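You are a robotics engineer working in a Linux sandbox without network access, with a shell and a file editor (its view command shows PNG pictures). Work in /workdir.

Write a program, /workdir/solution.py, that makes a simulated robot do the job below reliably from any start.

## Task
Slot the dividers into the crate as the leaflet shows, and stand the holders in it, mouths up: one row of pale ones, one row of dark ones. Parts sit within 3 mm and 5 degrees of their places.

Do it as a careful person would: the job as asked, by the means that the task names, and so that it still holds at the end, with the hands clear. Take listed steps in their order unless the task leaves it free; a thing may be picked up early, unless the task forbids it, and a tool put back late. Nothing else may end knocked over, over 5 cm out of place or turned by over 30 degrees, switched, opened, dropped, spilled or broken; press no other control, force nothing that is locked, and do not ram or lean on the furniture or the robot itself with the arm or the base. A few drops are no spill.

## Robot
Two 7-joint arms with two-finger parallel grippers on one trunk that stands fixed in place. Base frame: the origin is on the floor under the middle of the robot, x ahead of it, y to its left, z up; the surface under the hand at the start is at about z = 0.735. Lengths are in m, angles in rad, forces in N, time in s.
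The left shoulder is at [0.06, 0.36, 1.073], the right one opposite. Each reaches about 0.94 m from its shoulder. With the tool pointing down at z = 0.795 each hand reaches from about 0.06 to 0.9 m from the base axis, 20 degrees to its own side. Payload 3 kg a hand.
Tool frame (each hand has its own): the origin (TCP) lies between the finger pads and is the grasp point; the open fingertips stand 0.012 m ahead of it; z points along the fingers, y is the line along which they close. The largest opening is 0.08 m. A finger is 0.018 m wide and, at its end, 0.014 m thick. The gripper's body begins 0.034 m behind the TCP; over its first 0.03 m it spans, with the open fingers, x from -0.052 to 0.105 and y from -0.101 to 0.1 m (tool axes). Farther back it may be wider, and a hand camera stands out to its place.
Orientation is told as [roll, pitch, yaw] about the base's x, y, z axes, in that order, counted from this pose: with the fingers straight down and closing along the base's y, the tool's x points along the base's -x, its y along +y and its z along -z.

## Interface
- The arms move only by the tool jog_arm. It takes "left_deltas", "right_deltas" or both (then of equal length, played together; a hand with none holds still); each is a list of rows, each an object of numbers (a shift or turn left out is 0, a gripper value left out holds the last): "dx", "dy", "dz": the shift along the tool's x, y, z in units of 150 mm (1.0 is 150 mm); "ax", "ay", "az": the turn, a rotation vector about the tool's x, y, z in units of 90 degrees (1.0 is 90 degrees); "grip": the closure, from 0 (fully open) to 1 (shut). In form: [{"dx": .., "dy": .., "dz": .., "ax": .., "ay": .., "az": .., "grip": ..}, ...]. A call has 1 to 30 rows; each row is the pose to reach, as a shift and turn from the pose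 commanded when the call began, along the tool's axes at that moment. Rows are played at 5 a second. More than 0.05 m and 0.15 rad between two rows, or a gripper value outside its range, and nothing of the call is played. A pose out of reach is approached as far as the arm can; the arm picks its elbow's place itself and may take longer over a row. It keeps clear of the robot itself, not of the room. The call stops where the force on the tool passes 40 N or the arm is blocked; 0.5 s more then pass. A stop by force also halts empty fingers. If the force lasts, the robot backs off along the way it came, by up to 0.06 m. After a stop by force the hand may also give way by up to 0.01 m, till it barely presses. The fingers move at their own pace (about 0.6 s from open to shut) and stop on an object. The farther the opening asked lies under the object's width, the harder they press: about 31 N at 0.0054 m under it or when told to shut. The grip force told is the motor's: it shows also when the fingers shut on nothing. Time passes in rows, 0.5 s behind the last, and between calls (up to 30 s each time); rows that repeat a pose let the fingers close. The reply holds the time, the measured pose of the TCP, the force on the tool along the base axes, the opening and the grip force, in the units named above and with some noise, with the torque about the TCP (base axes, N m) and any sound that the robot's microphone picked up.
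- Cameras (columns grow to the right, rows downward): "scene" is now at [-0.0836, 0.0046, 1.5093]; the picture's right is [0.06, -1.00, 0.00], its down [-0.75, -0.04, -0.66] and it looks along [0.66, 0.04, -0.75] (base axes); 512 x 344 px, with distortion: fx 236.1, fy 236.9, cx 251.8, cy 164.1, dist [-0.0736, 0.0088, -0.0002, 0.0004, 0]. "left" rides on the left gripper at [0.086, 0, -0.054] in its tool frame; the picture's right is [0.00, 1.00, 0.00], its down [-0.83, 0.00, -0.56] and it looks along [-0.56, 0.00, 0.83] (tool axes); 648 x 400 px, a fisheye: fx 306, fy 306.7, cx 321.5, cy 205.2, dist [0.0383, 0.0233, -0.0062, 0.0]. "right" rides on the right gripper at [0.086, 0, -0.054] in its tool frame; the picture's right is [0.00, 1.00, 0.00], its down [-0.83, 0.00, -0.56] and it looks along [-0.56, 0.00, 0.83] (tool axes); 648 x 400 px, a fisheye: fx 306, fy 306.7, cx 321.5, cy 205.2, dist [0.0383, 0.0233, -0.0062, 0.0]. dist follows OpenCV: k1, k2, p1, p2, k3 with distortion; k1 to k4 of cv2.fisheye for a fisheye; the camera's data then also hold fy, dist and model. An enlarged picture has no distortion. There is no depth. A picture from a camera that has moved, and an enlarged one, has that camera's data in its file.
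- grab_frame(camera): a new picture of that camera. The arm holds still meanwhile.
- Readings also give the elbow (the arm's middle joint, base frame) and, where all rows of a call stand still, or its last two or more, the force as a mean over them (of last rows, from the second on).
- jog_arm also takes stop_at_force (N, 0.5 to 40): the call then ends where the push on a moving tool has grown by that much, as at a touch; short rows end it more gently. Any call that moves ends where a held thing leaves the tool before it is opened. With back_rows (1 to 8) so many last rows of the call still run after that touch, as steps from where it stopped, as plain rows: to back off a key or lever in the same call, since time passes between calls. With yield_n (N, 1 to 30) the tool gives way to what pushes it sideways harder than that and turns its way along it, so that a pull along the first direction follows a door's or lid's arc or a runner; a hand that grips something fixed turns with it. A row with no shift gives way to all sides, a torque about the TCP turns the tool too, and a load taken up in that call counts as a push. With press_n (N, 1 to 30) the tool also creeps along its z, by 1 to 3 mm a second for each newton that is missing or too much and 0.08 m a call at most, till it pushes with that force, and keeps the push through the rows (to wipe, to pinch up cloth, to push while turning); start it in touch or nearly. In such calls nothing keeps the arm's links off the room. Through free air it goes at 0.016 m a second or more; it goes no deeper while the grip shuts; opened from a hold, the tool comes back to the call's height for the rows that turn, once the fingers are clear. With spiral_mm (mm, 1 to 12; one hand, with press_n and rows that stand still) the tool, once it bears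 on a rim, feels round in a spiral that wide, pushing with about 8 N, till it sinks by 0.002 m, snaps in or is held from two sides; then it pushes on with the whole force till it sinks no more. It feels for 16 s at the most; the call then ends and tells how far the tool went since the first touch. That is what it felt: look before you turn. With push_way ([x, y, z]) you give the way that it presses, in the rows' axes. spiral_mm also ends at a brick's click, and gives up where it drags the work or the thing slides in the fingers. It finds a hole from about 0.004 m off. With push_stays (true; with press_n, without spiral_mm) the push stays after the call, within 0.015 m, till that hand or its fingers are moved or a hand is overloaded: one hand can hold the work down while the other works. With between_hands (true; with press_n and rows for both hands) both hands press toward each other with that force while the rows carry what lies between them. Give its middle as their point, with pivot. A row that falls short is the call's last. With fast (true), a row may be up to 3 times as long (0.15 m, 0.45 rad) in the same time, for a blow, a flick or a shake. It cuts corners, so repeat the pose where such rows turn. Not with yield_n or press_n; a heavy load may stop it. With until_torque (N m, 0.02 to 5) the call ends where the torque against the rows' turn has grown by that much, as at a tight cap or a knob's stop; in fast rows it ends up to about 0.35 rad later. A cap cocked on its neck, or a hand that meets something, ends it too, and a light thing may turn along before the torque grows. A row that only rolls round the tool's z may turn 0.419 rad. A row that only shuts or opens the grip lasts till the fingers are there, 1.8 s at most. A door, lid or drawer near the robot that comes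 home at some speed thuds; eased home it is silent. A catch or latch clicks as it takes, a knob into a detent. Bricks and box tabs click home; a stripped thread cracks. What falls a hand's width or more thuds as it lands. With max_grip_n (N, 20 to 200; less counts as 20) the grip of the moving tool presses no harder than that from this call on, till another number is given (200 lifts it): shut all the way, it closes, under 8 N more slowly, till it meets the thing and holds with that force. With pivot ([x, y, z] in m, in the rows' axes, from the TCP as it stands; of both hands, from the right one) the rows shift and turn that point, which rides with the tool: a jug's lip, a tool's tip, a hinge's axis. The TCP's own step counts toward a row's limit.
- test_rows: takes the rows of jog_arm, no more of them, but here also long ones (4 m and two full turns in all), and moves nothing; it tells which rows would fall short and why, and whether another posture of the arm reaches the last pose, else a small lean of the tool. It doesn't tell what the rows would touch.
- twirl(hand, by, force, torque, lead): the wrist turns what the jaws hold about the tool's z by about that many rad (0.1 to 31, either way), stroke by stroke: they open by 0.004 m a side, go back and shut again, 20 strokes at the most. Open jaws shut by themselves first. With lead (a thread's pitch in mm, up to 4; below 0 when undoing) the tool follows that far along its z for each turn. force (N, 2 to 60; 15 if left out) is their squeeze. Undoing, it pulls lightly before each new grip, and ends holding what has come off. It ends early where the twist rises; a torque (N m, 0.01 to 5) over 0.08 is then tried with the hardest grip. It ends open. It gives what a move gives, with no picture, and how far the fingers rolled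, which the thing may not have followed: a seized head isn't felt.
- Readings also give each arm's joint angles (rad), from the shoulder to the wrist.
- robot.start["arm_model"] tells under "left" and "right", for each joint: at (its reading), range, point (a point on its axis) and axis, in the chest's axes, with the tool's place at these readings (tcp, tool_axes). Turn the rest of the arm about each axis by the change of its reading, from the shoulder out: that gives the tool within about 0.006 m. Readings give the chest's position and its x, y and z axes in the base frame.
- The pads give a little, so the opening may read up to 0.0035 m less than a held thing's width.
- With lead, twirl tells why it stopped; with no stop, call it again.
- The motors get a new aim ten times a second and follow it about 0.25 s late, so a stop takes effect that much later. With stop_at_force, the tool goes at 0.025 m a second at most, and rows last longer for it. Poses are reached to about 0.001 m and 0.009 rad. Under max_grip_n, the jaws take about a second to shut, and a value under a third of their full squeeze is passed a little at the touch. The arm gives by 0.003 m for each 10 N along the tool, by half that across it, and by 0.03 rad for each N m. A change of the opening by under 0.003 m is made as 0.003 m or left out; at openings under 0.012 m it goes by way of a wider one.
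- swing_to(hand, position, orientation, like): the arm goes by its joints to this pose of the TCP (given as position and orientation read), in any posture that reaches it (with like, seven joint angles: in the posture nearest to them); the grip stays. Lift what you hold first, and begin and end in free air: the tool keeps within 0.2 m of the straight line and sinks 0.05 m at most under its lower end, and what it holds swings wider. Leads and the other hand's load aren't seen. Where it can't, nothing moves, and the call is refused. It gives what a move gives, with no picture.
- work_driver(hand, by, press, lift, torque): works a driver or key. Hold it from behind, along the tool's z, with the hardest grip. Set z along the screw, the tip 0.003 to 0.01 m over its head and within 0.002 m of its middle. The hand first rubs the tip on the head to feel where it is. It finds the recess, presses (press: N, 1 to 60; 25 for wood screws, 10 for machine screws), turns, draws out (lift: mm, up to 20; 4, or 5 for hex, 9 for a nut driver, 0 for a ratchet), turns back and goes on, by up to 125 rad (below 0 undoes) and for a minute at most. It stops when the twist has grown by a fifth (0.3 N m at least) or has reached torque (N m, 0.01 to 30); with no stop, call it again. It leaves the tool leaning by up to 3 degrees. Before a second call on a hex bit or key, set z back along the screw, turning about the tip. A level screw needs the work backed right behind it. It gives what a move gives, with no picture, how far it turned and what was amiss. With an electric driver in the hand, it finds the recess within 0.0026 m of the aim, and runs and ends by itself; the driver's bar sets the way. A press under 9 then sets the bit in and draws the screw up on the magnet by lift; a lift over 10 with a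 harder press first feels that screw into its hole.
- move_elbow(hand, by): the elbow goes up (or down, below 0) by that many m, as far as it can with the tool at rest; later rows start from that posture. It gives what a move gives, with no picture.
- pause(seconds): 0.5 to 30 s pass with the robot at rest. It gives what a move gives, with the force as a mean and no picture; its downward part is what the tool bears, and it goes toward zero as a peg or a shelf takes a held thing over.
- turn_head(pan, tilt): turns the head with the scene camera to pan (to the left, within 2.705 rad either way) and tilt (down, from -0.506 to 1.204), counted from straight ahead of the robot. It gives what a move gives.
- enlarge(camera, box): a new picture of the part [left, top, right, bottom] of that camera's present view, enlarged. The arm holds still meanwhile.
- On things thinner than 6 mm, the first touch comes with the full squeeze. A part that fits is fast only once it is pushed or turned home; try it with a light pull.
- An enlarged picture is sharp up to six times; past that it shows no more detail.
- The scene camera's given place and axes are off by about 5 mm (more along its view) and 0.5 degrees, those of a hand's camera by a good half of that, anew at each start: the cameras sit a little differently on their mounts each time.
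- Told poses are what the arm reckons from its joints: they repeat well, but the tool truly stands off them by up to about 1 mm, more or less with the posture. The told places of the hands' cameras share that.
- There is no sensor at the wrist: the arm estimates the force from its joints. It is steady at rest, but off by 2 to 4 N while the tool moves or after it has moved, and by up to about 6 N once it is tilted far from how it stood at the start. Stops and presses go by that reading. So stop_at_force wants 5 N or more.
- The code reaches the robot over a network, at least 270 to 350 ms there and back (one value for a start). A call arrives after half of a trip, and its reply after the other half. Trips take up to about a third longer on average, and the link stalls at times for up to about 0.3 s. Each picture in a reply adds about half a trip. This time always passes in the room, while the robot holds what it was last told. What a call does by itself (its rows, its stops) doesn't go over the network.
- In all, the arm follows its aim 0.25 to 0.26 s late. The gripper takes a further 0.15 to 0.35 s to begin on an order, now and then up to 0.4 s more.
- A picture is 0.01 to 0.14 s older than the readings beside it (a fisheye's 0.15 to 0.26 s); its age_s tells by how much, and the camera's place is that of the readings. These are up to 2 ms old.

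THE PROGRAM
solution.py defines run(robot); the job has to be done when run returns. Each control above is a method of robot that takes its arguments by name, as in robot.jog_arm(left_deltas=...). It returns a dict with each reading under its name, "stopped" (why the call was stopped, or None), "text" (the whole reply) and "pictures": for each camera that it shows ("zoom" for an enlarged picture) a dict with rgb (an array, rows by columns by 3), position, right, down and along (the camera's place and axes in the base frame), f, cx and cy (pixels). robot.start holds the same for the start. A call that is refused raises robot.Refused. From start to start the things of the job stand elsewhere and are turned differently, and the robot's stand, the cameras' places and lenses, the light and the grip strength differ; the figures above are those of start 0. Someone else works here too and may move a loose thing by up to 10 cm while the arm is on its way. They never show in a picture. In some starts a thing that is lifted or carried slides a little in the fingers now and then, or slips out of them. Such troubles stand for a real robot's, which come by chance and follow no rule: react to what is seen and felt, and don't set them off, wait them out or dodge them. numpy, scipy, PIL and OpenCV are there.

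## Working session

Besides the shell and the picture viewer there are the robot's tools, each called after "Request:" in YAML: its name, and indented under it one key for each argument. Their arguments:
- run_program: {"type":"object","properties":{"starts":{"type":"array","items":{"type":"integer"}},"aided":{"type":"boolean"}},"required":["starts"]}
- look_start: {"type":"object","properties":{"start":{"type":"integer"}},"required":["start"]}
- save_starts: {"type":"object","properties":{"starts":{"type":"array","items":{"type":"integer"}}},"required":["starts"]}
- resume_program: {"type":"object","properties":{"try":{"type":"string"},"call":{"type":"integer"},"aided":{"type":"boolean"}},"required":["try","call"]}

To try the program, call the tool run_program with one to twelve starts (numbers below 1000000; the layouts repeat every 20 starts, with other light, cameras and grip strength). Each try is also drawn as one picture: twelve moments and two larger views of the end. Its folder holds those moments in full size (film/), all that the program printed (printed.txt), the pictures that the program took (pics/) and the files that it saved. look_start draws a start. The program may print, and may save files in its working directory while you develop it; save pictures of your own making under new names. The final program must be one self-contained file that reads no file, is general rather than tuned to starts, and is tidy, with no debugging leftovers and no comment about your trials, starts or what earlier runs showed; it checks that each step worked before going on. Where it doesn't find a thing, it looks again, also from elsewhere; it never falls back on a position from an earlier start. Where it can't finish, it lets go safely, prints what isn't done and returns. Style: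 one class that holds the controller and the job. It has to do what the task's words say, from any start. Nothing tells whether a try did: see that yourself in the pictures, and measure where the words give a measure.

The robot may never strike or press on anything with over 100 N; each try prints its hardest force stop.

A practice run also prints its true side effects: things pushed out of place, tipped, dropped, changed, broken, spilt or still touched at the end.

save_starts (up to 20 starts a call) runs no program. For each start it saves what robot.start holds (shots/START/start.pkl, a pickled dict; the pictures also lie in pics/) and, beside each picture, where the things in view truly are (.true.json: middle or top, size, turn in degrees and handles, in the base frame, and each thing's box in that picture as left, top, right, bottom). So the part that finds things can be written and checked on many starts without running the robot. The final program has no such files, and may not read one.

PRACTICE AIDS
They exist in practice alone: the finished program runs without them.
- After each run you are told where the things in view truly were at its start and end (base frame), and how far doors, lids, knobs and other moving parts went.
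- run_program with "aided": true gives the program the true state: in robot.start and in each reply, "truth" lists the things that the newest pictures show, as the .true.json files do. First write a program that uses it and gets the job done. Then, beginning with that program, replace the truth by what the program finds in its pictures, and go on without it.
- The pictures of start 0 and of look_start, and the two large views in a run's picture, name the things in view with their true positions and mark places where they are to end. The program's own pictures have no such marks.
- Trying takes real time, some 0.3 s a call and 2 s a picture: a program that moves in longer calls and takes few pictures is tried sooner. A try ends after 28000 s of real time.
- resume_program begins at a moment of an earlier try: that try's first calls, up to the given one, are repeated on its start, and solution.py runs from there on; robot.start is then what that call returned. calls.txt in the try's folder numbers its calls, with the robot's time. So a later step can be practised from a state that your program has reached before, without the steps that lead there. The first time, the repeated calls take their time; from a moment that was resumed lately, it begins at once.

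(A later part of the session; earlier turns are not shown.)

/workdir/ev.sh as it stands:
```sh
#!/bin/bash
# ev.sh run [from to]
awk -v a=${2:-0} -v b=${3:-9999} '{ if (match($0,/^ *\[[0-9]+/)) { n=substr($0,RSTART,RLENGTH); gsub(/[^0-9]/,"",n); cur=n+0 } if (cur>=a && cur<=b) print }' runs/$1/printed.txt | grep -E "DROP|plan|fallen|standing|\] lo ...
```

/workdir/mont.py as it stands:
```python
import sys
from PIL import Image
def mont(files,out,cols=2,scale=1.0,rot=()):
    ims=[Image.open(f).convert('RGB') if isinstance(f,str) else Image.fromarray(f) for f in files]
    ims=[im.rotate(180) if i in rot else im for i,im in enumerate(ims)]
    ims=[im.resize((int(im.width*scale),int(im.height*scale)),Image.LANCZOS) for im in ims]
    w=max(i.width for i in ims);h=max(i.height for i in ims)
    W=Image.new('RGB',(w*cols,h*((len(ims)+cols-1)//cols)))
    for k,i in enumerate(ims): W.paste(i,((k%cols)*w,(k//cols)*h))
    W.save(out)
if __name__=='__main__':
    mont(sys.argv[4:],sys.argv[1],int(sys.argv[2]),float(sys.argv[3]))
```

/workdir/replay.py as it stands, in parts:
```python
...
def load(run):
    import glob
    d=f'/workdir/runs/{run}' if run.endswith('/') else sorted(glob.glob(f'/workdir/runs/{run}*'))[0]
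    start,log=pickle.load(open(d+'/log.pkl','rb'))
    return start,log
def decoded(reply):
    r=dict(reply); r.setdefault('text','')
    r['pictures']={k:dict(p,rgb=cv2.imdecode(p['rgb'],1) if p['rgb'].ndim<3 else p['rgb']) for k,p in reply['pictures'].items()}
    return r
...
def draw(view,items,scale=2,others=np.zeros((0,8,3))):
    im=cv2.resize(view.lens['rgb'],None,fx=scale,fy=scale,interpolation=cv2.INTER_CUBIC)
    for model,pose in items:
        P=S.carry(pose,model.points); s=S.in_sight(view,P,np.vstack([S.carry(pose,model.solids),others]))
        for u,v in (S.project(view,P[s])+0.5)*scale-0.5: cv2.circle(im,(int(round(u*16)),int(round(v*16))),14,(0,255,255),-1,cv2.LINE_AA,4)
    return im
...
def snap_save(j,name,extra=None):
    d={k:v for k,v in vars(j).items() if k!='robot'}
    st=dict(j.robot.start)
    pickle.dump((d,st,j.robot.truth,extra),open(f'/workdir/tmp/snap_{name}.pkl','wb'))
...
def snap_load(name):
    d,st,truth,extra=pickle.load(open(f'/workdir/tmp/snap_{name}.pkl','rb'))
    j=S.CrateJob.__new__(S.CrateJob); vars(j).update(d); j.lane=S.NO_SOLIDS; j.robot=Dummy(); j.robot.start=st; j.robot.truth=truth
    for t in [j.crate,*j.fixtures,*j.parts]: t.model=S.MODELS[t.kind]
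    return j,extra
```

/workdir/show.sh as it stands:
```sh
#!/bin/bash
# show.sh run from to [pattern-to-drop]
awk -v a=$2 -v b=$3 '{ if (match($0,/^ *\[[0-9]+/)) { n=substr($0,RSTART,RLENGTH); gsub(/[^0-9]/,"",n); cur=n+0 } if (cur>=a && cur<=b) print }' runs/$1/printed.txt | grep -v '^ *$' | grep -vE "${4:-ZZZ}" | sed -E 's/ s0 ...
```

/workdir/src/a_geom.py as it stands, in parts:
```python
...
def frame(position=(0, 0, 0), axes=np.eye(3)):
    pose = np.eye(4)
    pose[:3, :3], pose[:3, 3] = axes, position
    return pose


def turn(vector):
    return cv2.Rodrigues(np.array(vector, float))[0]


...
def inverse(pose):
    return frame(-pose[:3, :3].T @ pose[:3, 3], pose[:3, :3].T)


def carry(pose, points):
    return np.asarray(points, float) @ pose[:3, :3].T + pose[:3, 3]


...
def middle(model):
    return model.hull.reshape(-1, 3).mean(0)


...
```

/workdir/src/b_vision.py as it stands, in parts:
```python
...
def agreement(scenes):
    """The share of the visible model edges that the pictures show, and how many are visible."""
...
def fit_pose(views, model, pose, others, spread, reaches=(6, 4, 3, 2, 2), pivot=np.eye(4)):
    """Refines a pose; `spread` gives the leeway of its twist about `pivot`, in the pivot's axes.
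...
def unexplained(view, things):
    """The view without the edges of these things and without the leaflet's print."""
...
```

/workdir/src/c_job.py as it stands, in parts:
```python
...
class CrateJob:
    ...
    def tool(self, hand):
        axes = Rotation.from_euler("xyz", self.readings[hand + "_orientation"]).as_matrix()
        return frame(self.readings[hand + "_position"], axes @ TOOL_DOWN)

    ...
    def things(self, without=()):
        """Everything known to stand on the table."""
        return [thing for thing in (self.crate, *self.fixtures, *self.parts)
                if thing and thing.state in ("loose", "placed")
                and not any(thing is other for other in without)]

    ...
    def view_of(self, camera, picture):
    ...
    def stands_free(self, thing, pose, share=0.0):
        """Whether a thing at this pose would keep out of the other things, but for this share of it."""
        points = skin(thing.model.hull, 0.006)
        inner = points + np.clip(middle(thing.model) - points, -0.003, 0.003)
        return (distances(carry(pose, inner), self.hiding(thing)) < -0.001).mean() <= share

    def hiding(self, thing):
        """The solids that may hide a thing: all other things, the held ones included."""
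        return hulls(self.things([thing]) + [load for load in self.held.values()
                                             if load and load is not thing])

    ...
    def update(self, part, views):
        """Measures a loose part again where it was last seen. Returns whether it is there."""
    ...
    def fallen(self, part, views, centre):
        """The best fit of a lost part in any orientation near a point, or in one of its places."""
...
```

```bash
cd /workdir && ./ev.sh 024_start25 | cut -c1-220 | tail -50; tail -5 runs/024_start25/printed.txt | cut -c1-300; ls runs/024_start25
```

```text
   [76] TEXT ['heard: thud']
[77] DROP m[515,-364.1,928.4]
[78] lost short(0.535,-0.364,0.909 y-0.3 l0.5 t0) 0.0000
Not done. Still to be put into the crate: {'long': 0,'short': 3,'pale': 4,'dark': 4}
real 1373 cpu 636 calls 183
[183 709s] fits 0.00 0.17 0.11 0.38 0.41 0.38 0.42 0.40 0.43 0.44 0.40 0.44 0.44 0.37 0.39 0.41 0.37 0.38 0.42 0.42 0.38 0.38 0.38 0.35 0.38 0.41 0.38 0.39 0.35 0.34 0.33 0.34 0.34 0.34 0.31 0.40 0.34 0.32 0.40 0.39 0.40 0.36 0.40 0.36 0.35 0.31 0.39 0.37 0.36 0.35 0.40
[183 709s] fits 0.44 0.45 0.44 0.44 0.45 0.44 0.46 0.45
Not done. Still to be put into the crate: {'long': 0, 'short': 3, 'pale': 4, 'dark': 4}
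real 1373 cpu 636 calls 183
                                                                                                                                                                                                                                                                                                            
calls.txt
cases.pkl
film
film.png
log.pkl
pics
printed.txt
snap_79.pkl
solution.py
```

View /workdir/runs/024_start25/film.png

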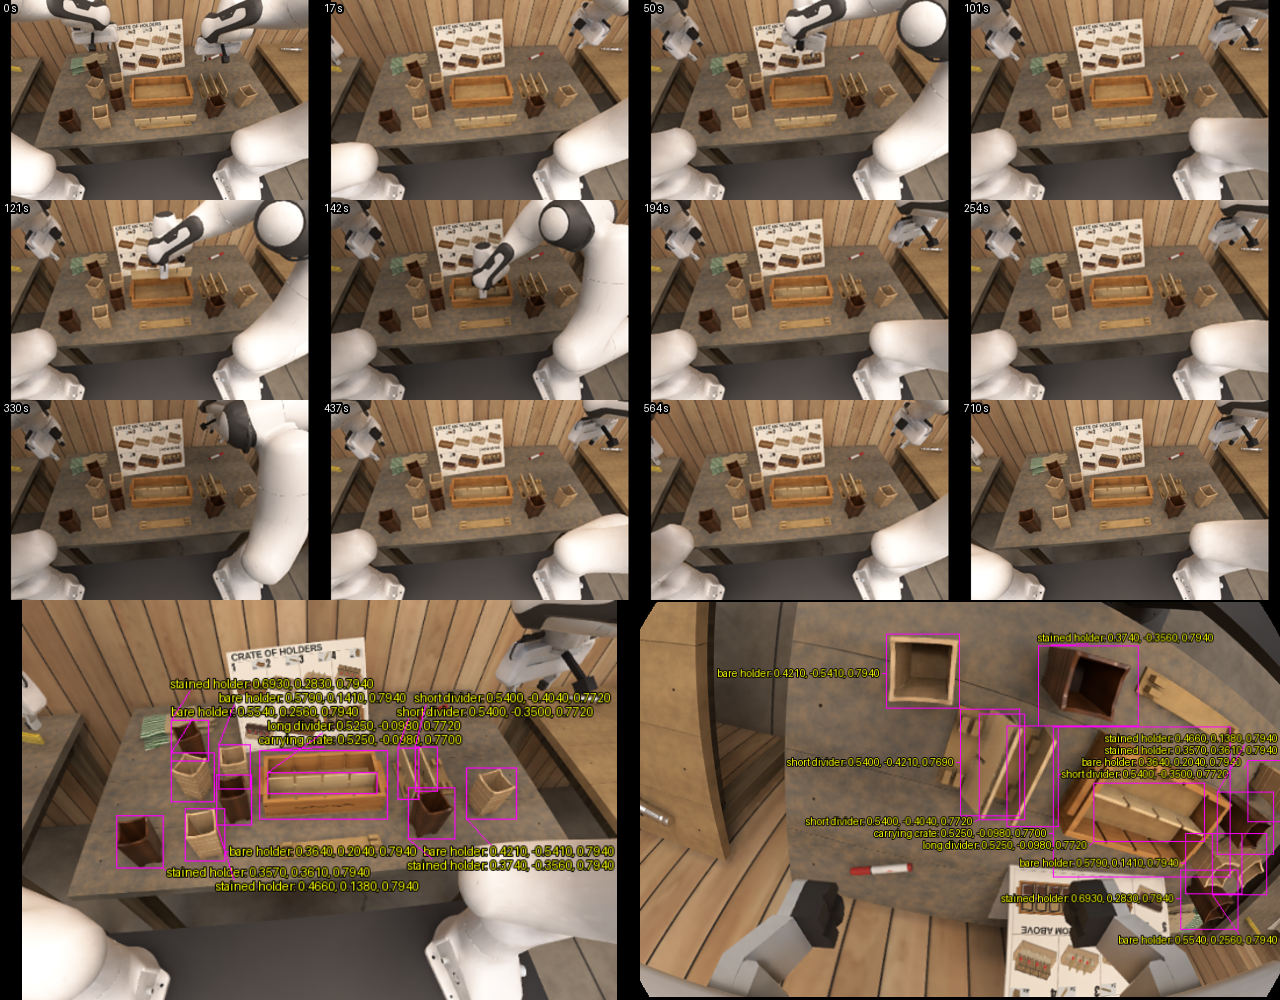

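```bash
cd /workdir && ./show.sh 024_start25 76 100 | cut -c1-330 | head -40; sed -n 76,102p runs/024_start25/calls.txt | cut -c1-100; cat t28.py | head -30
```

```text
   [76] TEXT ['heard: thud']
[77] DROP m[515.0,-364.1,928.4]
[78] lost short(0.535,-0.364,0.909 y-0.3 l0.5 err -4.8,-14.2,137.3 -0.3d t0) 0.0000
   TRUTH [('short',[0.54,-0.404,0.772],0.0,4),('short',[0.54,-0.421,0.769],0.0,29)]
[89] crate crate(0.526,-0.098,0.770 y-91.3 l0.0 err 0.6,-0.4,0.0 -0.3d t0) 0.84 m[-0.3,-0.7,-0.1,1.7,0.9,2.9]
[89] update pale(0.555,0.256,0.794 y66.8 l0.0 err 0.9,0.4,0.0 0.8d t0) 0.80 m[-0.3,0.2,0.5,-0.9,-0.7,0.6]
[89] update dark(0.466,0.138,0.794 y10.6 l0.0 err 0.5,0.0,0.0 0.6d t0) 0.78 m[-0.2,-0.1,0.3,-0.3,-0.4,-2.7]
[89] update pale(0.364,0.205,0.794 y8.7 l0.0 err 0.5,0.8,0.0 -0.3d t0) 0.81 m[-0.2,-0.1,0.4,-0.4,-0.7,-0.7]
[89] update pale(0.579,0.141,0.794 y7.7 l0.0 err 0.2,0.2,0.0 -0.3d t0) 0.80 m[-0.3,-0.2,0.4,-1.1,-0.0,-1.8]
[89] update pale(0.421,-0.542,0.794 y11.8 l0.0 err 0.4,-0.7,0.0 -0.2d t0) 0.86 m[-0.0,0.2,0.5,-0.3,-0.8,-0.8]
[89] update dark(0.694,0.284,0.794 y24.7 l0.0 err 0.6,0.8,0.0 -0.3d t0) 0.76 m[-0.6,-0.0,0.2,-0.1,-0.1,-3.9]
[89] update dark(0.375,-0.356,0.794 y9.3 l0.0 err 0.8,-0.0,0.0 0.3d t0) 0.79 m[-0.0,0.1,0.4,-0.2,0.1,-0.9]
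[89] update dark(0.358,0.362,0.794 y12.0 l0.0 err 0.9,0.8,0.0 0.0d t0) 0.78 m[-0.4,-0.2,0.5,0.8,-0.3,2.0]
[89] update short(0.540,-0.350,0.772 y-0.0 l0.0 err 0.1,-0.1,0.0 -0.0d t0) 0.77 m[-0.0,-0.1,-0.1,0.0,0.1,1.1]
[89] update short(0.540,-0.405,0.772 y-0.0 l0.0 err 0.4,-1.1,0.0 -0.0d t4) 0.67 m[-1.4,3.0,-0.1,-0.1,0.0,-0.5]
[99] fits 0.07 0.01 0.02 0.28 0.20 0.48 0.29 0.18 0.29 0.16 0.48 0.29 0.37 0.18 0.33 0.18 0.27 0.47 0.17 0.21 0.26 0.18 0.24 0.25 0.21 0.19 0.23 0.24 
[99] fits 0.46 0.48 0.40 0.36 0.39 0.36 0.37 0.41
76 168.6 s jog_arm
77 170.3 s jog_arm
78 171.9 s jog_arm
79 173.8 s jog_arm
80 178.0 s jog_arm
81 181.0 s jog_arm
82 181.4 s enlarge
83 181.8 s enlarge
84 182.4 s enlarge
85 182.9 s enlarge
86 183.4 s enlarge
87 183.9 s enlarge
88 184.4 s grab_frame
89 184.9 s grab_frame
90 193.7 s jog_arm
91 199.3 s jog_arm
92 199.6 s grab_frame
93 204.7 s jog_arm
94 205.0 s grab_frame
95 210.0 s jog_arm
96 210.4 s grab_frame
97 214.9 s jog_arm
98 218.9 s jog_arm
99 219.3 s enlarge
100 253.6 s jog_arm
101 258.9 s jog_arm
102 259.2 s grab_frame
from replay import *
run,a,b=sys.argv[1],int(sys.argv[2]),int(sys.argv[3])
st,log=load(run+'/')
ims=[]
for k,(n,kw,r) in enumerate(log):
    if a<=k+1<=b:
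        h=[h for h in S.HANDS if h+'_deltas' in kw]
        if n=='jog_arm':
            h=h[0]; print(k+1,h,len(kw[h+'_deltas']),np.array(r[h+'_position']).round(3),np.array(r[h+'_orientation']).round(2),'open',r[h+'_opening'],r[h+'_grip_force'],'F',r[h+'_ft_force'],'M',r[h+'_moment'],(r['stopped'] or '')[:50])
        for c,p in decoded(r)['pictures'].items():
            if n!='jog_arm':
                im=p['rgb'].copy(); im=cv2.resize(im,(int(im.shape[1]*330/im.shape[0]),330)); cv2.putText(im,f'{k+1} {kw.get("camera")}',(5,20),0,0.7,(255,0,0),2); ims.append(im)
rows=[];row=[]
for im in ims:
    if sum(i.shape[1] for i in row)+im.shape[1]>1500: rows.append(row);row=[]
    row.append(im)
rows.append(row)
out=np.vstack([np.pad(np.hstack(r),((0,0),(0,1500-sum(i.shape[1] for i in r)),(0,0))) for r in rows if r]) if ims else None
if ims: cv2.imwrite('tmp/m.png',out[:,:,::-1])
```

```bash
cd /workdir && python3 t28.py 024_start25 90 99 | cut -c1-150; cat replay.py; cat t24.py
```

```text
90 left 17 [0.52  0.331 1.091] [-0.   -0.35 -1.56] open 0.08 0.1 F [-0.5, 1.5, 1.6] M [-0.04, 0.03, -0.07] 
91 right 24 [ 0.573 -0.378  1.005] [0.   0.01 2.78] open 0.0798 0.1 F [-0.7, -0.1, -0.3] M [-0.22, -0.15, 0.19] 
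93 right 20 [ 0.507 -0.393  1.005] [-0.    0.    0.78] open 0.0798 0.1 F [-0.5, -1.8, -0.4] M [0.07, 0.01, -0.05] 
95 right 20 [ 0.522 -0.328  1.005] [ 0.   -0.   -1.22] open 0.0798 0.0 F [-2.3, -0.2, -1.2] M [-0.25, -0.33, 0.34] 
97 left 17 [0.439 0.499 1.12 ] [-0.  -0.  -0.3] open 0.08 0.0 F [0.8, -2.0, 0.4] M [0.19, -0.08, 0.06] 
98 right 16 [ 0.44 -0.5   1.12] [-0.   -0.01  0.3 ] open 0.0798 0.0 F [0.2, 1.7, -0.2] M [-0.11, 0.01, 0.08] 
"""Offline replay: runs the current code against a logged run as long as the call names agree."""
import pickle, sys, cv2, numpy as np, importlib
np.set_printoptions(precision=4,suppress=True,linewidth=200)
import solution as S
from mont import mont
def load(run):
    import glob
    d=f'/workdir/runs/{run}' if run.endswith('/') else sorted(glob.glob(f'/workdir/runs/{run}*'))[0]
    start,log=pickle.load(open(d+'/log.pkl','rb'))
    return start,log
def decoded(reply):
    r=dict(reply); r.setdefault('text','')
    r['pictures']={k:dict(p,rgb=cv2.imdecode(p['rgb'],1) if p['rgb'].ndim<3 else p['rgb']) for k,p in reply['pictures'].items()}
    return r
class End(Exception): pass
class Fake:
    class Refused(Exception): pass
    def __init__(s,run,upto=10**9):
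        s.start,s.log=load(run); s.k=0; s.upto=upto
    def __getattr__(s,name):
        def call(**kw):
            if s.k>=min(len(s.log),s.upto) or s.log[s.k][0]!=name: raise End((s.k,name))
            s.k+=1
            return decoded(s.log[s.k-1][2])
        return call
def job(run,upto=10**9):
    return S.CrateJob(S._Spy(Fake(run,upto)))
def draw(view,items,scale=2,others=np.zeros((0,8,3))):
    im=cv2.resize(view.lens['rgb'],None,fx=scale,fy=scale,interpolation=cv2.INTER_CUBIC)
    for model,pose in items:
        P=S.carry(pose,model.points); s=S.in_sight(view,P,np.vstack([S.carry(pose,model.solids),others]))
        for u,v in (S.project(view,P[s])+0.5)*scale-0.5: cv2.circle(im,(int(round(u*16)),int(round(v*16))),14,(0,255,255),-1,cv2.LINE_AA,4)
    return im
def views_of(case):
    out=[]
    for v in case['views']:
        w=S.make_view(v['camera'],dict(v['pic'],rgb=cv2.imdecode(v['pic']['rgb'],1)),v['error'])
        w.hands,w.tool,w.opening,w.told=v['hands'],v['tool'],v['opening'],v['told']; out.append(w)
    return out
def cases(run): return pickle.load(open(f'/workdir/runs/{run}/cases.pkl','rb'))
def snap_save(j,name,extra=None):
    d={k:v for k,v in vars(j).items() if k!='robot'}
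    st=dict(j.robot.start)
    pickle.dump((d,st,j.robot.truth,extra),open(f'/workdir/tmp/snap_{name}.pkl','wb'))
class Dummy:
    class Refused(Exception): pass
    n=0; clock=0
def snap_load(name):
    d,st,truth,extra=pickle.load(open(f'/workdir/tmp/snap_{name}.pkl','rb'))
    j=S.CrateJob.__new__(S.CrateJob); vars(j).update(d); j.lane=S.NO_SOLIDS; j.robot=Dummy(); j.robot.start=st; j.robot.truth=truth
    for t in [j.crate,*j.fixtures,*j.parts]: t.model=S.MODELS[t.kind]
    return j,extra
from replay import *
import time
for name in sys.argv[1:]:
    j,_=snap_load(name)
    ALONE=True
    for p in [p for p in j.parts if p.astray and p.state=='loose']:
        print('==',name,p.kind,S.carry(p.pose,S.middle(p.model)).round(3),'x',p.pose[:3,0].round(2),'z',p.pose[:3,2].round(2),[q.kind for q in j.parts if q.state=='loose' and not q.astray and q.kind in('long','short')])
        keep=j.parts
        j.parts=[q for q in j.parts if q is p or q.kind!=p.kind or q.state!='loose']
        t=time.time()
        for k,pl in enumerate(j.plans(p.kind)):
            if pl:
                q=min(pl,key=lambda q:q.cost)
                print('  stage',k,len(pl),q.hand,q.part.kind,round(q.cost,1),S._fmt(j,q.grip),'tool',q.tools[0][:3,3].round(3),q.tools[0][:3,2].round(2),'to',q.tools[1][:3,3].round(3),round(time.time()-t),'s',flush=True)
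        j.parts=keep
```

View /workdir/tmp/m.png

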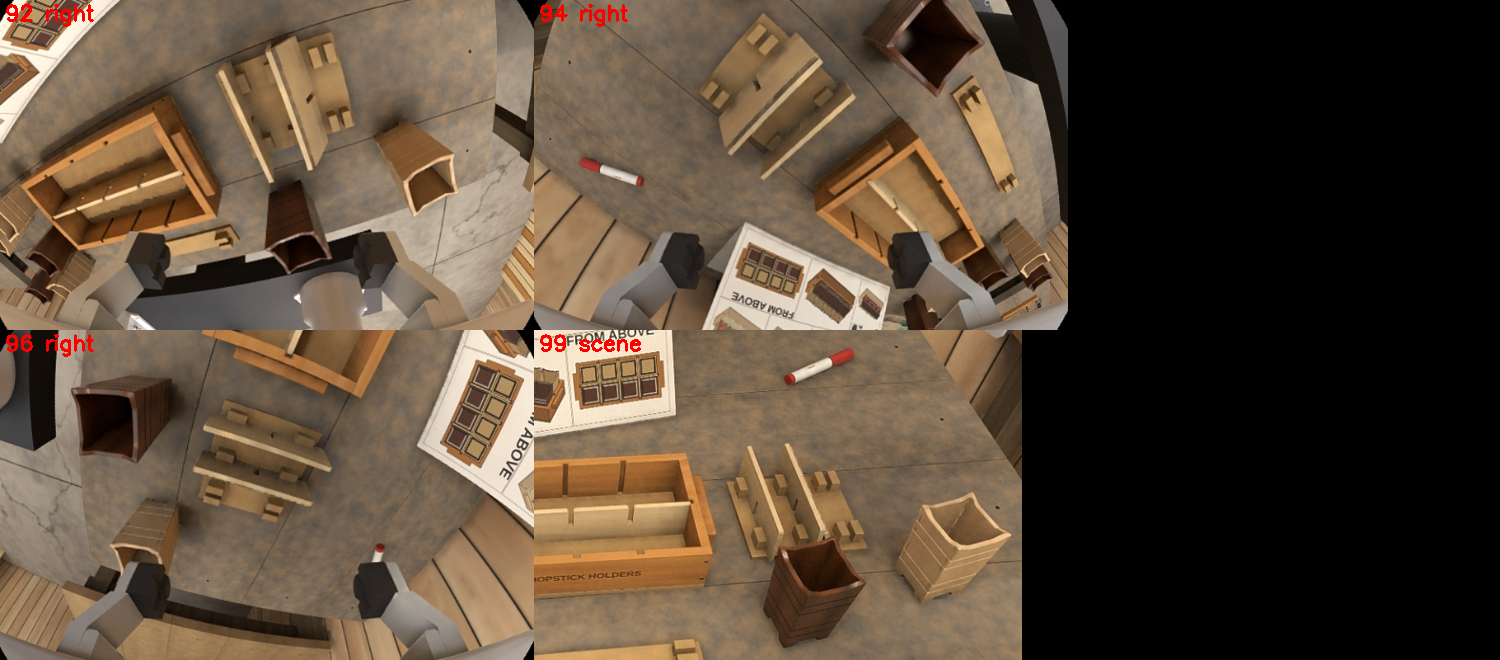

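```bash
cd /workdir && cp runs/024_start25/snap_79.pkl tmp/snap_lean.pkl && cat > t37.py <<'E'
from replay import *
import time
j,_=snap_load('lean')
st,log=load('024_start25/')
def view(k):
    for n,kw,r in log[:k]: j.readings.update({a:b for a,b in r.items() if a!='pictures'})
    n,kw,r=log[k-1]; p=decoded(r)['pictures']; return j.view_of(kw['camera'],p.get('zoom') or p[kw['camera']])
views=[view(k) for k in (92,94,96,99)]
for h in S.HANDS: j.aim[h]=j.tool(h)
part=[p for p in j.parts if p.state=='lost'][0]
t=time.time()
fit=j.fallen(part,views,S.carry(part.pose,S.middle(part.model))[:2])
print(fit.score,fit.count,S.carry(fit.pose,S.middle(part.model)),fit.pose[:3,2],time.time()-t)
print('plain',S.agreement([(v,part.model,fit.pose,j.hiding(part)) for v in views]))
part.pose,part.state,part.astray=fit.pose,'loose',True
snap_save(j,'lean2')
ims=[draw(v,[(part.model,fit.pose)],2,j.hiding(part)) for v in views[:3]]
cv2.imwrite('tmp/m.png',np.hstack([im[:500,400:950] for im in ims])[:,:,::-1])
E
python3 t37.py | cut -c1-300; python3 t24.py lean2 | cut -c1-250
```

```text
[0 0s] fits 0.10 0.04 0.02 0.22 0.28 0.47 0.29 0.17 0.28 0.14 0.18 0.49 0.29 0.19 0.37 0.17 0.30 0.27 0.36 0.43 0.57 0.26 0.17 0.18 0.23 0.25 0.24 0.24 0.23 0.23 0.37 0.21 0.17 0.56 0.19 0.25 0.16 0.28 0.18 0.25 0.20 0.34 0.20 0.47 0.41 0.20 0.45 0.21 0.27 0.10 0.44
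[0 0s] fits 0.52 0.47 0.50 0.46 0.45 0.37 0.40 0.35
0.5002561240233189 273.2864561375208 [ 0.4704 -0.4313  0.7345] [-0.9984  0.0057 -0.0559] 50.75464487075806
plain (np.float64(0.38201654820008835), np.float64(381.83865308632386))
== lean2 short [ 0.47  -0.431  0.735] x [-0.01 -1.    0.03] z [-1.    0.01 -0.06] ['short', 'short']
  stage 2 20 right pale 2.4 grip[[0.0, -31.0, 100.0] z[0.0, 0.05, -1.0] w5 sk0.0] tool [ 0.415 -0.511  0.836] [ 0.01 -0.05 -1.  ] to [0.455 0.247 0.836] 3 s
  stage 6 40 right dark 2.4 grip[[0.0, -31.0, 100.0] z[0.0, 0.05, -1.0] w5 sk0.0] tool [ 0.406 -0.351  0.836] [-0.05 -0.01 -1.  ] to [0.455 0.247 0.836] 42 s
  stage 10 40 right dark 2.4 grip[[0.0, -31.0, 100.0] z[0.0, 0.05, -1.0] w5 sk0.0] tool [ 0.406 -0.351  0.836] [-0.05 -0.01 -1.  ] to [0.455 0.247 0.836] 79 s
```

View /workdir/tmp/m.png

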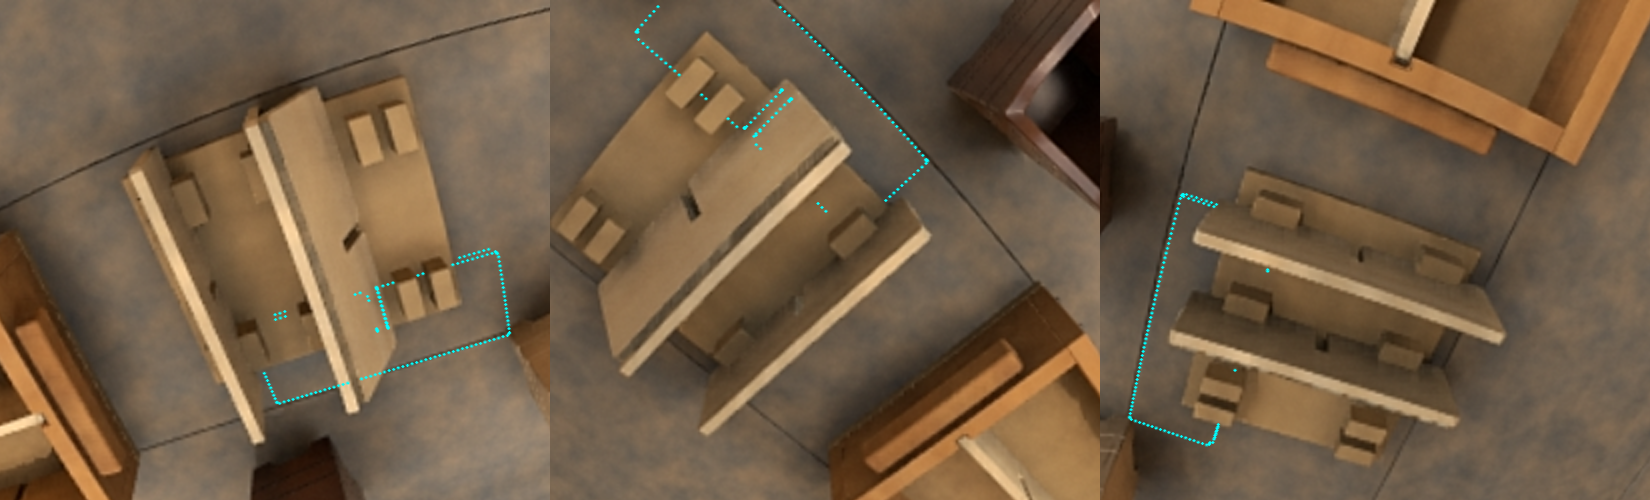

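```bash
cd /workdir && cat > t38.py <<'E'
from replay import *
import time
j,_=snap_load('lean')
st,log=load('024_start25/')
def view(k):
    for n,kw,r in log[:k]: j.readings.update({a:b for a,b in r.items() if a!='pictures'})
    n,kw,r=log[k-1]; p=decoded(r)['pictures']; return j.view_of(kw['camera'],p.get('zoom') or p[kw['camera']])
views=[view(k) for k in (92,94,96,99)]
for h in S.HANDS: j.aim[h]=j.tool(h)
part=[p for p in j.parts if p.state=='lost'][0]
pose=S.frame((0.54,-0.421,0.769),S.turn((-np.radians(29),0,0)))@S.inverse(S.frame(S.middle(part.model)))
un=[S.unexplained(v,j.things()) for v in views]
piv=S.frame(S.middle(part.model))
for name,vs in (('plain',views),('masked',un)):
    fit=S.fit_pose(vs,part.model,pose,j.hiding(part),S.FREE,(8,6,4,3,2,2),piv)
    print(name,fit.score,fit.count,S.carry(fit.pose,S.middle(part.model)),fit.pose[:3,2],j.stands_free(part,fit.pose,0.1))
    if name=='plain': keep=fit
part.pose,part.state,part.astray=keep.pose,'loose',True
snap_save(j,'lean2')
ims=[draw(v,[(part.model,keep.pose)],2,j.hiding(part)) for v in views[:3]]
cv2.imwrite('tmp/m.png',np.hstack([im[:500,400:950] for im in ims])[:,:,::-1])
E
python3 t38.py | cut -c1-300; python3 t24.py lean2 | cut -c1-250
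```

```text
plain 0.7151977766830848 298.12065247616704 [ 0.54   -0.4202  0.7684] [-0.0234  0.4772  0.8785] True
masked 0.8152422355302111 81.08742282147152 [ 0.54   -0.4209  0.768 ] [-0.0093  0.481   0.8766] True
== lean2 short [ 0.54  -0.42   0.768] x [1.   0.   0.02] z [-0.02  0.48  0.88] ['short', 'short']
  stage 0 16 right short 4.9 grip[[-20.0, 0.0, 49.0] z[0.0, 0.0, -1.0] w6 sk0] tool [ 0.56  -0.411  0.786] [ 0.02 -0.48 -0.88] to [ 0.504 -0.174  0.792] 0 s
  stage 5 6 right short 5.9 None tool [ 0.512 -0.38   0.803] [-0.18 -0.31 -0.93] to [ 0.543 -0.397  0.803] 21 s
  stage 6 20 right pale 2.4 grip[[0.0, -31.0, 100.0] z[0.0, 0.05, -1.0] w5 sk0.0] tool [ 0.415 -0.511  0.836] [ 0.01 -0.05 -1.  ] to [0.455 0.247 0.836] 24 s
  stage 9 161 right short 5.8 None tool [ 0.534 -0.42   0.807] [ 0.  0. -1.] to [ 0.569 -0.42   0.807] 31 s
  stage 10 20 right pale 2.4 grip[[0.0, -31.0, 100.0] z[0.0, 0.05, -1.0] w5 sk0.0] tool [ 0.415 -0.511  0.836] [ 0.01 -0.05 -1.  ] to [0.455 0.247 0.836] 38 s
```

View /workdir/tmp/m.png

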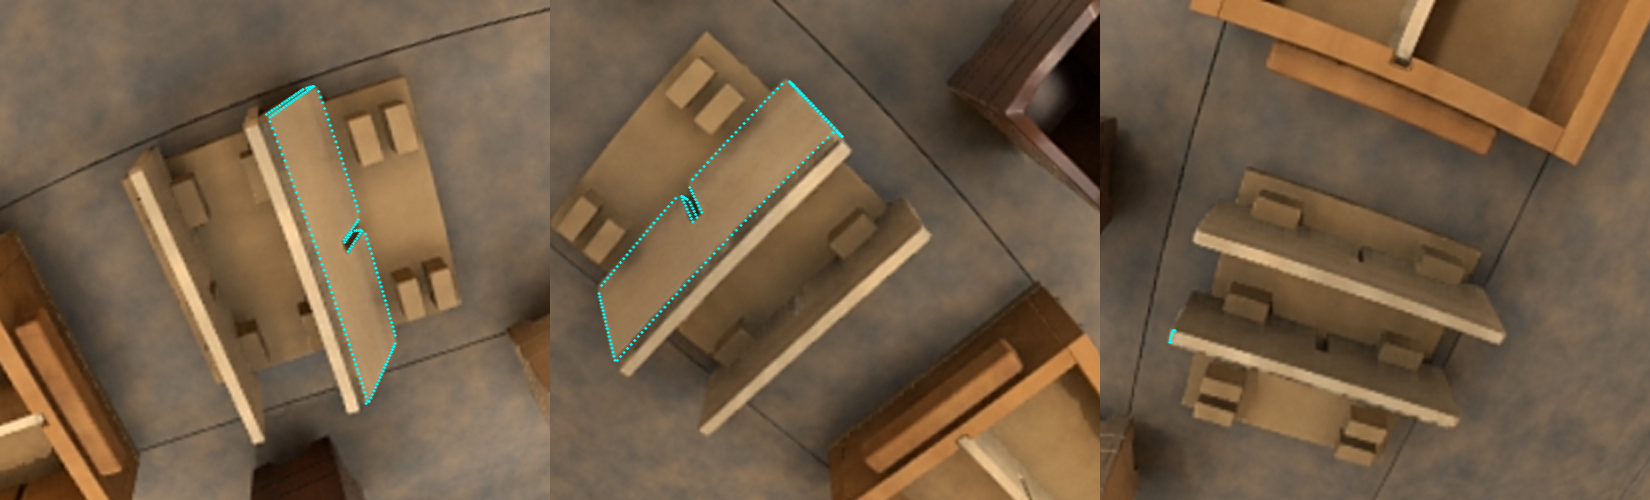

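```bash
cd /workdir && cat > t39.py <<'E'
from replay import *
import time
j,_=snap_load('lean')
st,log=load('024_start25/')
def view(k):
    for n,kw,r in log[:k]: j.readings.update({a:b for a,b in r.items() if a!='pictures'})
    n,kw,r=log[k-1]; p=decoded(r)['pictures']; return j.view_of(kw['camera'],p.get('zoom') or p[kw['camera']])
groups=[];g=[]
for k in range(90,len(log)+1):
    n=log[k-1][0]
    if n in('grab_frame','enlarge'): g.append(k)
    if n=='enlarge': groups.append(g); g=[]
part=[p for p in j.parts if p.state=='lost'][0]
last=S.carry(part.pose,S.middle(part.model))[:2]
areas=[last]+sorted(S.product((0.42, 0.7), (-0.45, -0.15, 0.15, 0.45)), key=lambda area: np.linalg.norm(area - last))
orig=S.unexplained
for i in map(int,sys.argv[1:]):
    views=[view(k) for k in groups[i]]
    S.unexplained=lambda v,t:v
    t=time.time(); fit=j.fallen(part,views,areas[i])
    m=S.agreement([(orig(v,j.things()),part.model,fit.pose,j.hiding(part)) for v in views])
    print('AREA',i,np.round(areas[i],2),round(fit.score,2),round(fit.count),'masked',np.round(m,2),S.carry(fit.pose,S.middle(part.model)),fit.pose[:3,2],round(time.time()-t),flush=True)
E
export OPENBLAS_NUM_THREADS=1; (python3 t39.py 0 2 4 6 8 > tmp/a.txt 2>&1 &) ; python3 t39.py 1 3 5 7 > tmp/b.txt 2>&1; sleep 60; cat tmp/a.txt tmp/b.txt | cut -c1-250
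```

```text
[0 0s] fits 0.32 0.12 0.07 0.64 0.41 0.57 0.48 0.50 0.60 0.38 0.36 0.45 0.47 0.23 0.56 0.28 0.50 0.32 0.57 0.42 0.59 0.36 0.37 0.38 0.60 0.47 0.33 0.34 0.57 0.42 0.26 0.39 0.45 0.32 0.32 0.48 0.29 0.28 0.65 0.49 0.32 0.33 0.31 0.25 0.37 0.38 0.46 0.6
[0 0s] fits 0.65 0.69 0.64 0.67 0.47 0.43 0.56 0.57
AREA 0 [ 0.54 -0.36] 0.69 603 masked [  0.69 282.36] [ 0.54   -0.4159  0.7763] [-0.006   0.5065  0.8622] 65
[0 0s] fits 0.43 0.18 0.10 0.65 0.53 0.52 0.65 0.38 0.43 0.40 0.35 0.56 0.61 0.31 0.39 0.45 0.41 0.50 0.45 0.51 0.43 0.57 0.56 0.40 0.69 0.32 0.46 0.34 0.42 0.47 0.30 0.40 0.57 0.36 0.58 0.53 0.48 0.47 0.47 0.34 0.41 0.67 0.29 0.51 0.39 0.32 0.32 0.4
[0 0s] fits 0.65 0.61 0.65 0.61 0.51 0.48 0.53 0.49
AREA 2 [ 0.7  -0.45] 0.65 703 masked [  0.79 195.37] [ 0.5404 -0.4165  0.7768] [0.0018 0.5249 0.8512] 63
[0 0s] fits 0.18 0.13 0.13 0.52 0.41 0.68 0.55 0.49 0.50 0.33 0.32 0.66 0.40 0.39 0.69 0.50 0.37 0.31 0.41 0.36 0.38 0.40 0.30 0.23 0.35 0.37 0.33 0.42 0.40 0.35 0.67 0.54 0.51 0.39 0.39 0.30 0.48 0.68 0.44 0.39 0.31 0.34 0.35 0.36 0.48 0.43 0.27 0.5
[0 0s] fits 0.50 0.51 0.49 0.46 0.49 0.47 0.43 0.43
AREA 4 [ 0.7  -0.15] 0.51 659 masked [0. 0.] [ 0.7723 -0.1998  0.8002] [-0.5992 -0.0741 -0.7972] 64
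[0 0s] fits 0.14 0.15 0.13 0.43 0.50 0.41 0.41 0.41 0.34 0.42 0.45 0.42 0.41 0.39 0.41 0.42 0.41 0.36 0.35 0.35 0.37 0.33 0.55 0.37 0.37 0.36 0.41 0.34 0.27 0.39 0.54 0.40 0.50 0.41 0.47 0.39 0.46 0.43 0.35 0.37 0.53 0.36 0.40 0.41 0.41 0.78 0.41 0.2
[0 0s] fits 0.54 0.52 0.49 0.44 0.43 0.44 0.43 0.42
AREA 6 [0.7  0.15] 0.54 355 masked [  0.38 172.18] [ 0.5433 -0.0294  0.7638] [ 0.6321 -0.0101  0.7748] 56
[0 0s] fits 0.08 0.48 0.22 0.39 0.41 0.37 0.41 0.39 0.37 0.40 0.44 0.44 0.38 0.44 0.39 0.37 0.42 0.42 0.38 0.37 0.38 0.38 0.38 0.39 0.39 0.34 0.36 0.40 0.35 0.33 0.34 0.35 0.40 0.40 0.34 0.39 0.30 0.34 0.32 0.40 0.36 0.35 0.37 0.38 0.34 0.37 0.30 0.3
[0 0s] fits 0.44 0.44 0.44 0.44 0.44 0.44 0.42 0.40
AREA 8 [0.7  0.45] 0.44 690 masked [  0.45 687.13] [0.8034 0.3956 0.7592] [-0.6754 -0.1515  0.7217] 64
[0 0s] fits 0.70 0.16 0.16 0.63 0.49 0.42 0.40 0.57 0.44 0.52 0.53 0.57 0.37 0.54 0.38 0.45 0.31 0.49 0.35 0.35 0.30 0.40 0.33 0.47 0.42 0.38 0.31 0.45 0.38 0.44 0.39 0.32 0.33 0.57 0.28 0.54 0.36 0.43 0.29 0.31 0.34 0.46 0.64 0.71 0.32 0.29 0.33 0.3
[0 0s] fits 0.64 0.59 0.64 0.59 0.59 0.64 0.53 0.48
AREA 1 [ 0.42 -0.45] 0.64 716 masked [  0.65 182.68] [ 0.5402 -0.4162  0.7749] [-0.0004  0.5231  0.8523] 65
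[0 0s] fits 0.18 0.21 0.08 0.43 0.36 0.40 0.42 0.53 0.37 0.38 0.28 0.44 0.41 0.33 0.39 0.47 0.46 0.53 0.21 0.56 0.49 0.42 0.34 0.44 0.41 0.40 0.34 0.36 0.44 0.42 0.42 0.38 0.49 0.47 0.38 0.58 0.37 0.31 0.36 0.30 0.47 0.51 0.46 0.30 0.52 0.44 0.42 0.4
[0 0s] fits 0.56 0.59 0.44 0.39 0.53 0.50 0.49 0.52
AREA 3 [ 0.42 -0.15] 0.56 360 masked [  0.15 121.44] [ 0.5924 -0.0754  0.8203] [ 0.6783 -0.0132 -0.7346] 64
[0 0s] fits 0.18 0.18 0.17 0.59 0.52 0.59 0.60 0.44 0.40 0.44 0.52 0.59 0.42 0.47 0.55 0.34 0.43 0.39 0.58 0.43 0.66 0.59 0.59 0.48 0.39 0.56 0.43 0.47 0.39 0.43 0.37 0.29 0.38 0.35 0.49 0.36 0.44 0.44 0.38 0.45 0.28 0.50 0.38 0.42 0.36 0.32 0.38 0.5
[0 0s] fits 0.53 0.55 0.56 0.57 0.56 0.49 0.59 0.58
AREA 5 [0.42 0.15] 0.59 430 masked [  0.2  119.75] [ 0.5858 -0.0144  0.8275] [-0.6881  0.0529  0.7237] 63
[0 0s] fits 0.07 0.49 0.11 0.41 0.32 0.39 0.33 0.29 0.38 0.31 0.30 0.28 0.23 0.22 0.20 0.34 0.19 0.22 0.39 0.19 0.18 0.29 0.25 0.29 0.41 0.23 0.24 0.23 0.30 0.20 0.33 0.23 0.33 0.21 0.34 0.32 0.33 0.27 0.30 0.23 0.30 0.24 0.26 0.30 0.26 0.31 0.32 0.1
[0 0s] fits 0.41 0.39 0.41 0.39 0.39 0.41 0.39 0.41
AREA 7 [0.42 0.45] 0.41 803 masked [  0.41 792.5 ] [0.4682 0.4724 0.7351] [-0.9999  0.0007  0.0106] 65
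```

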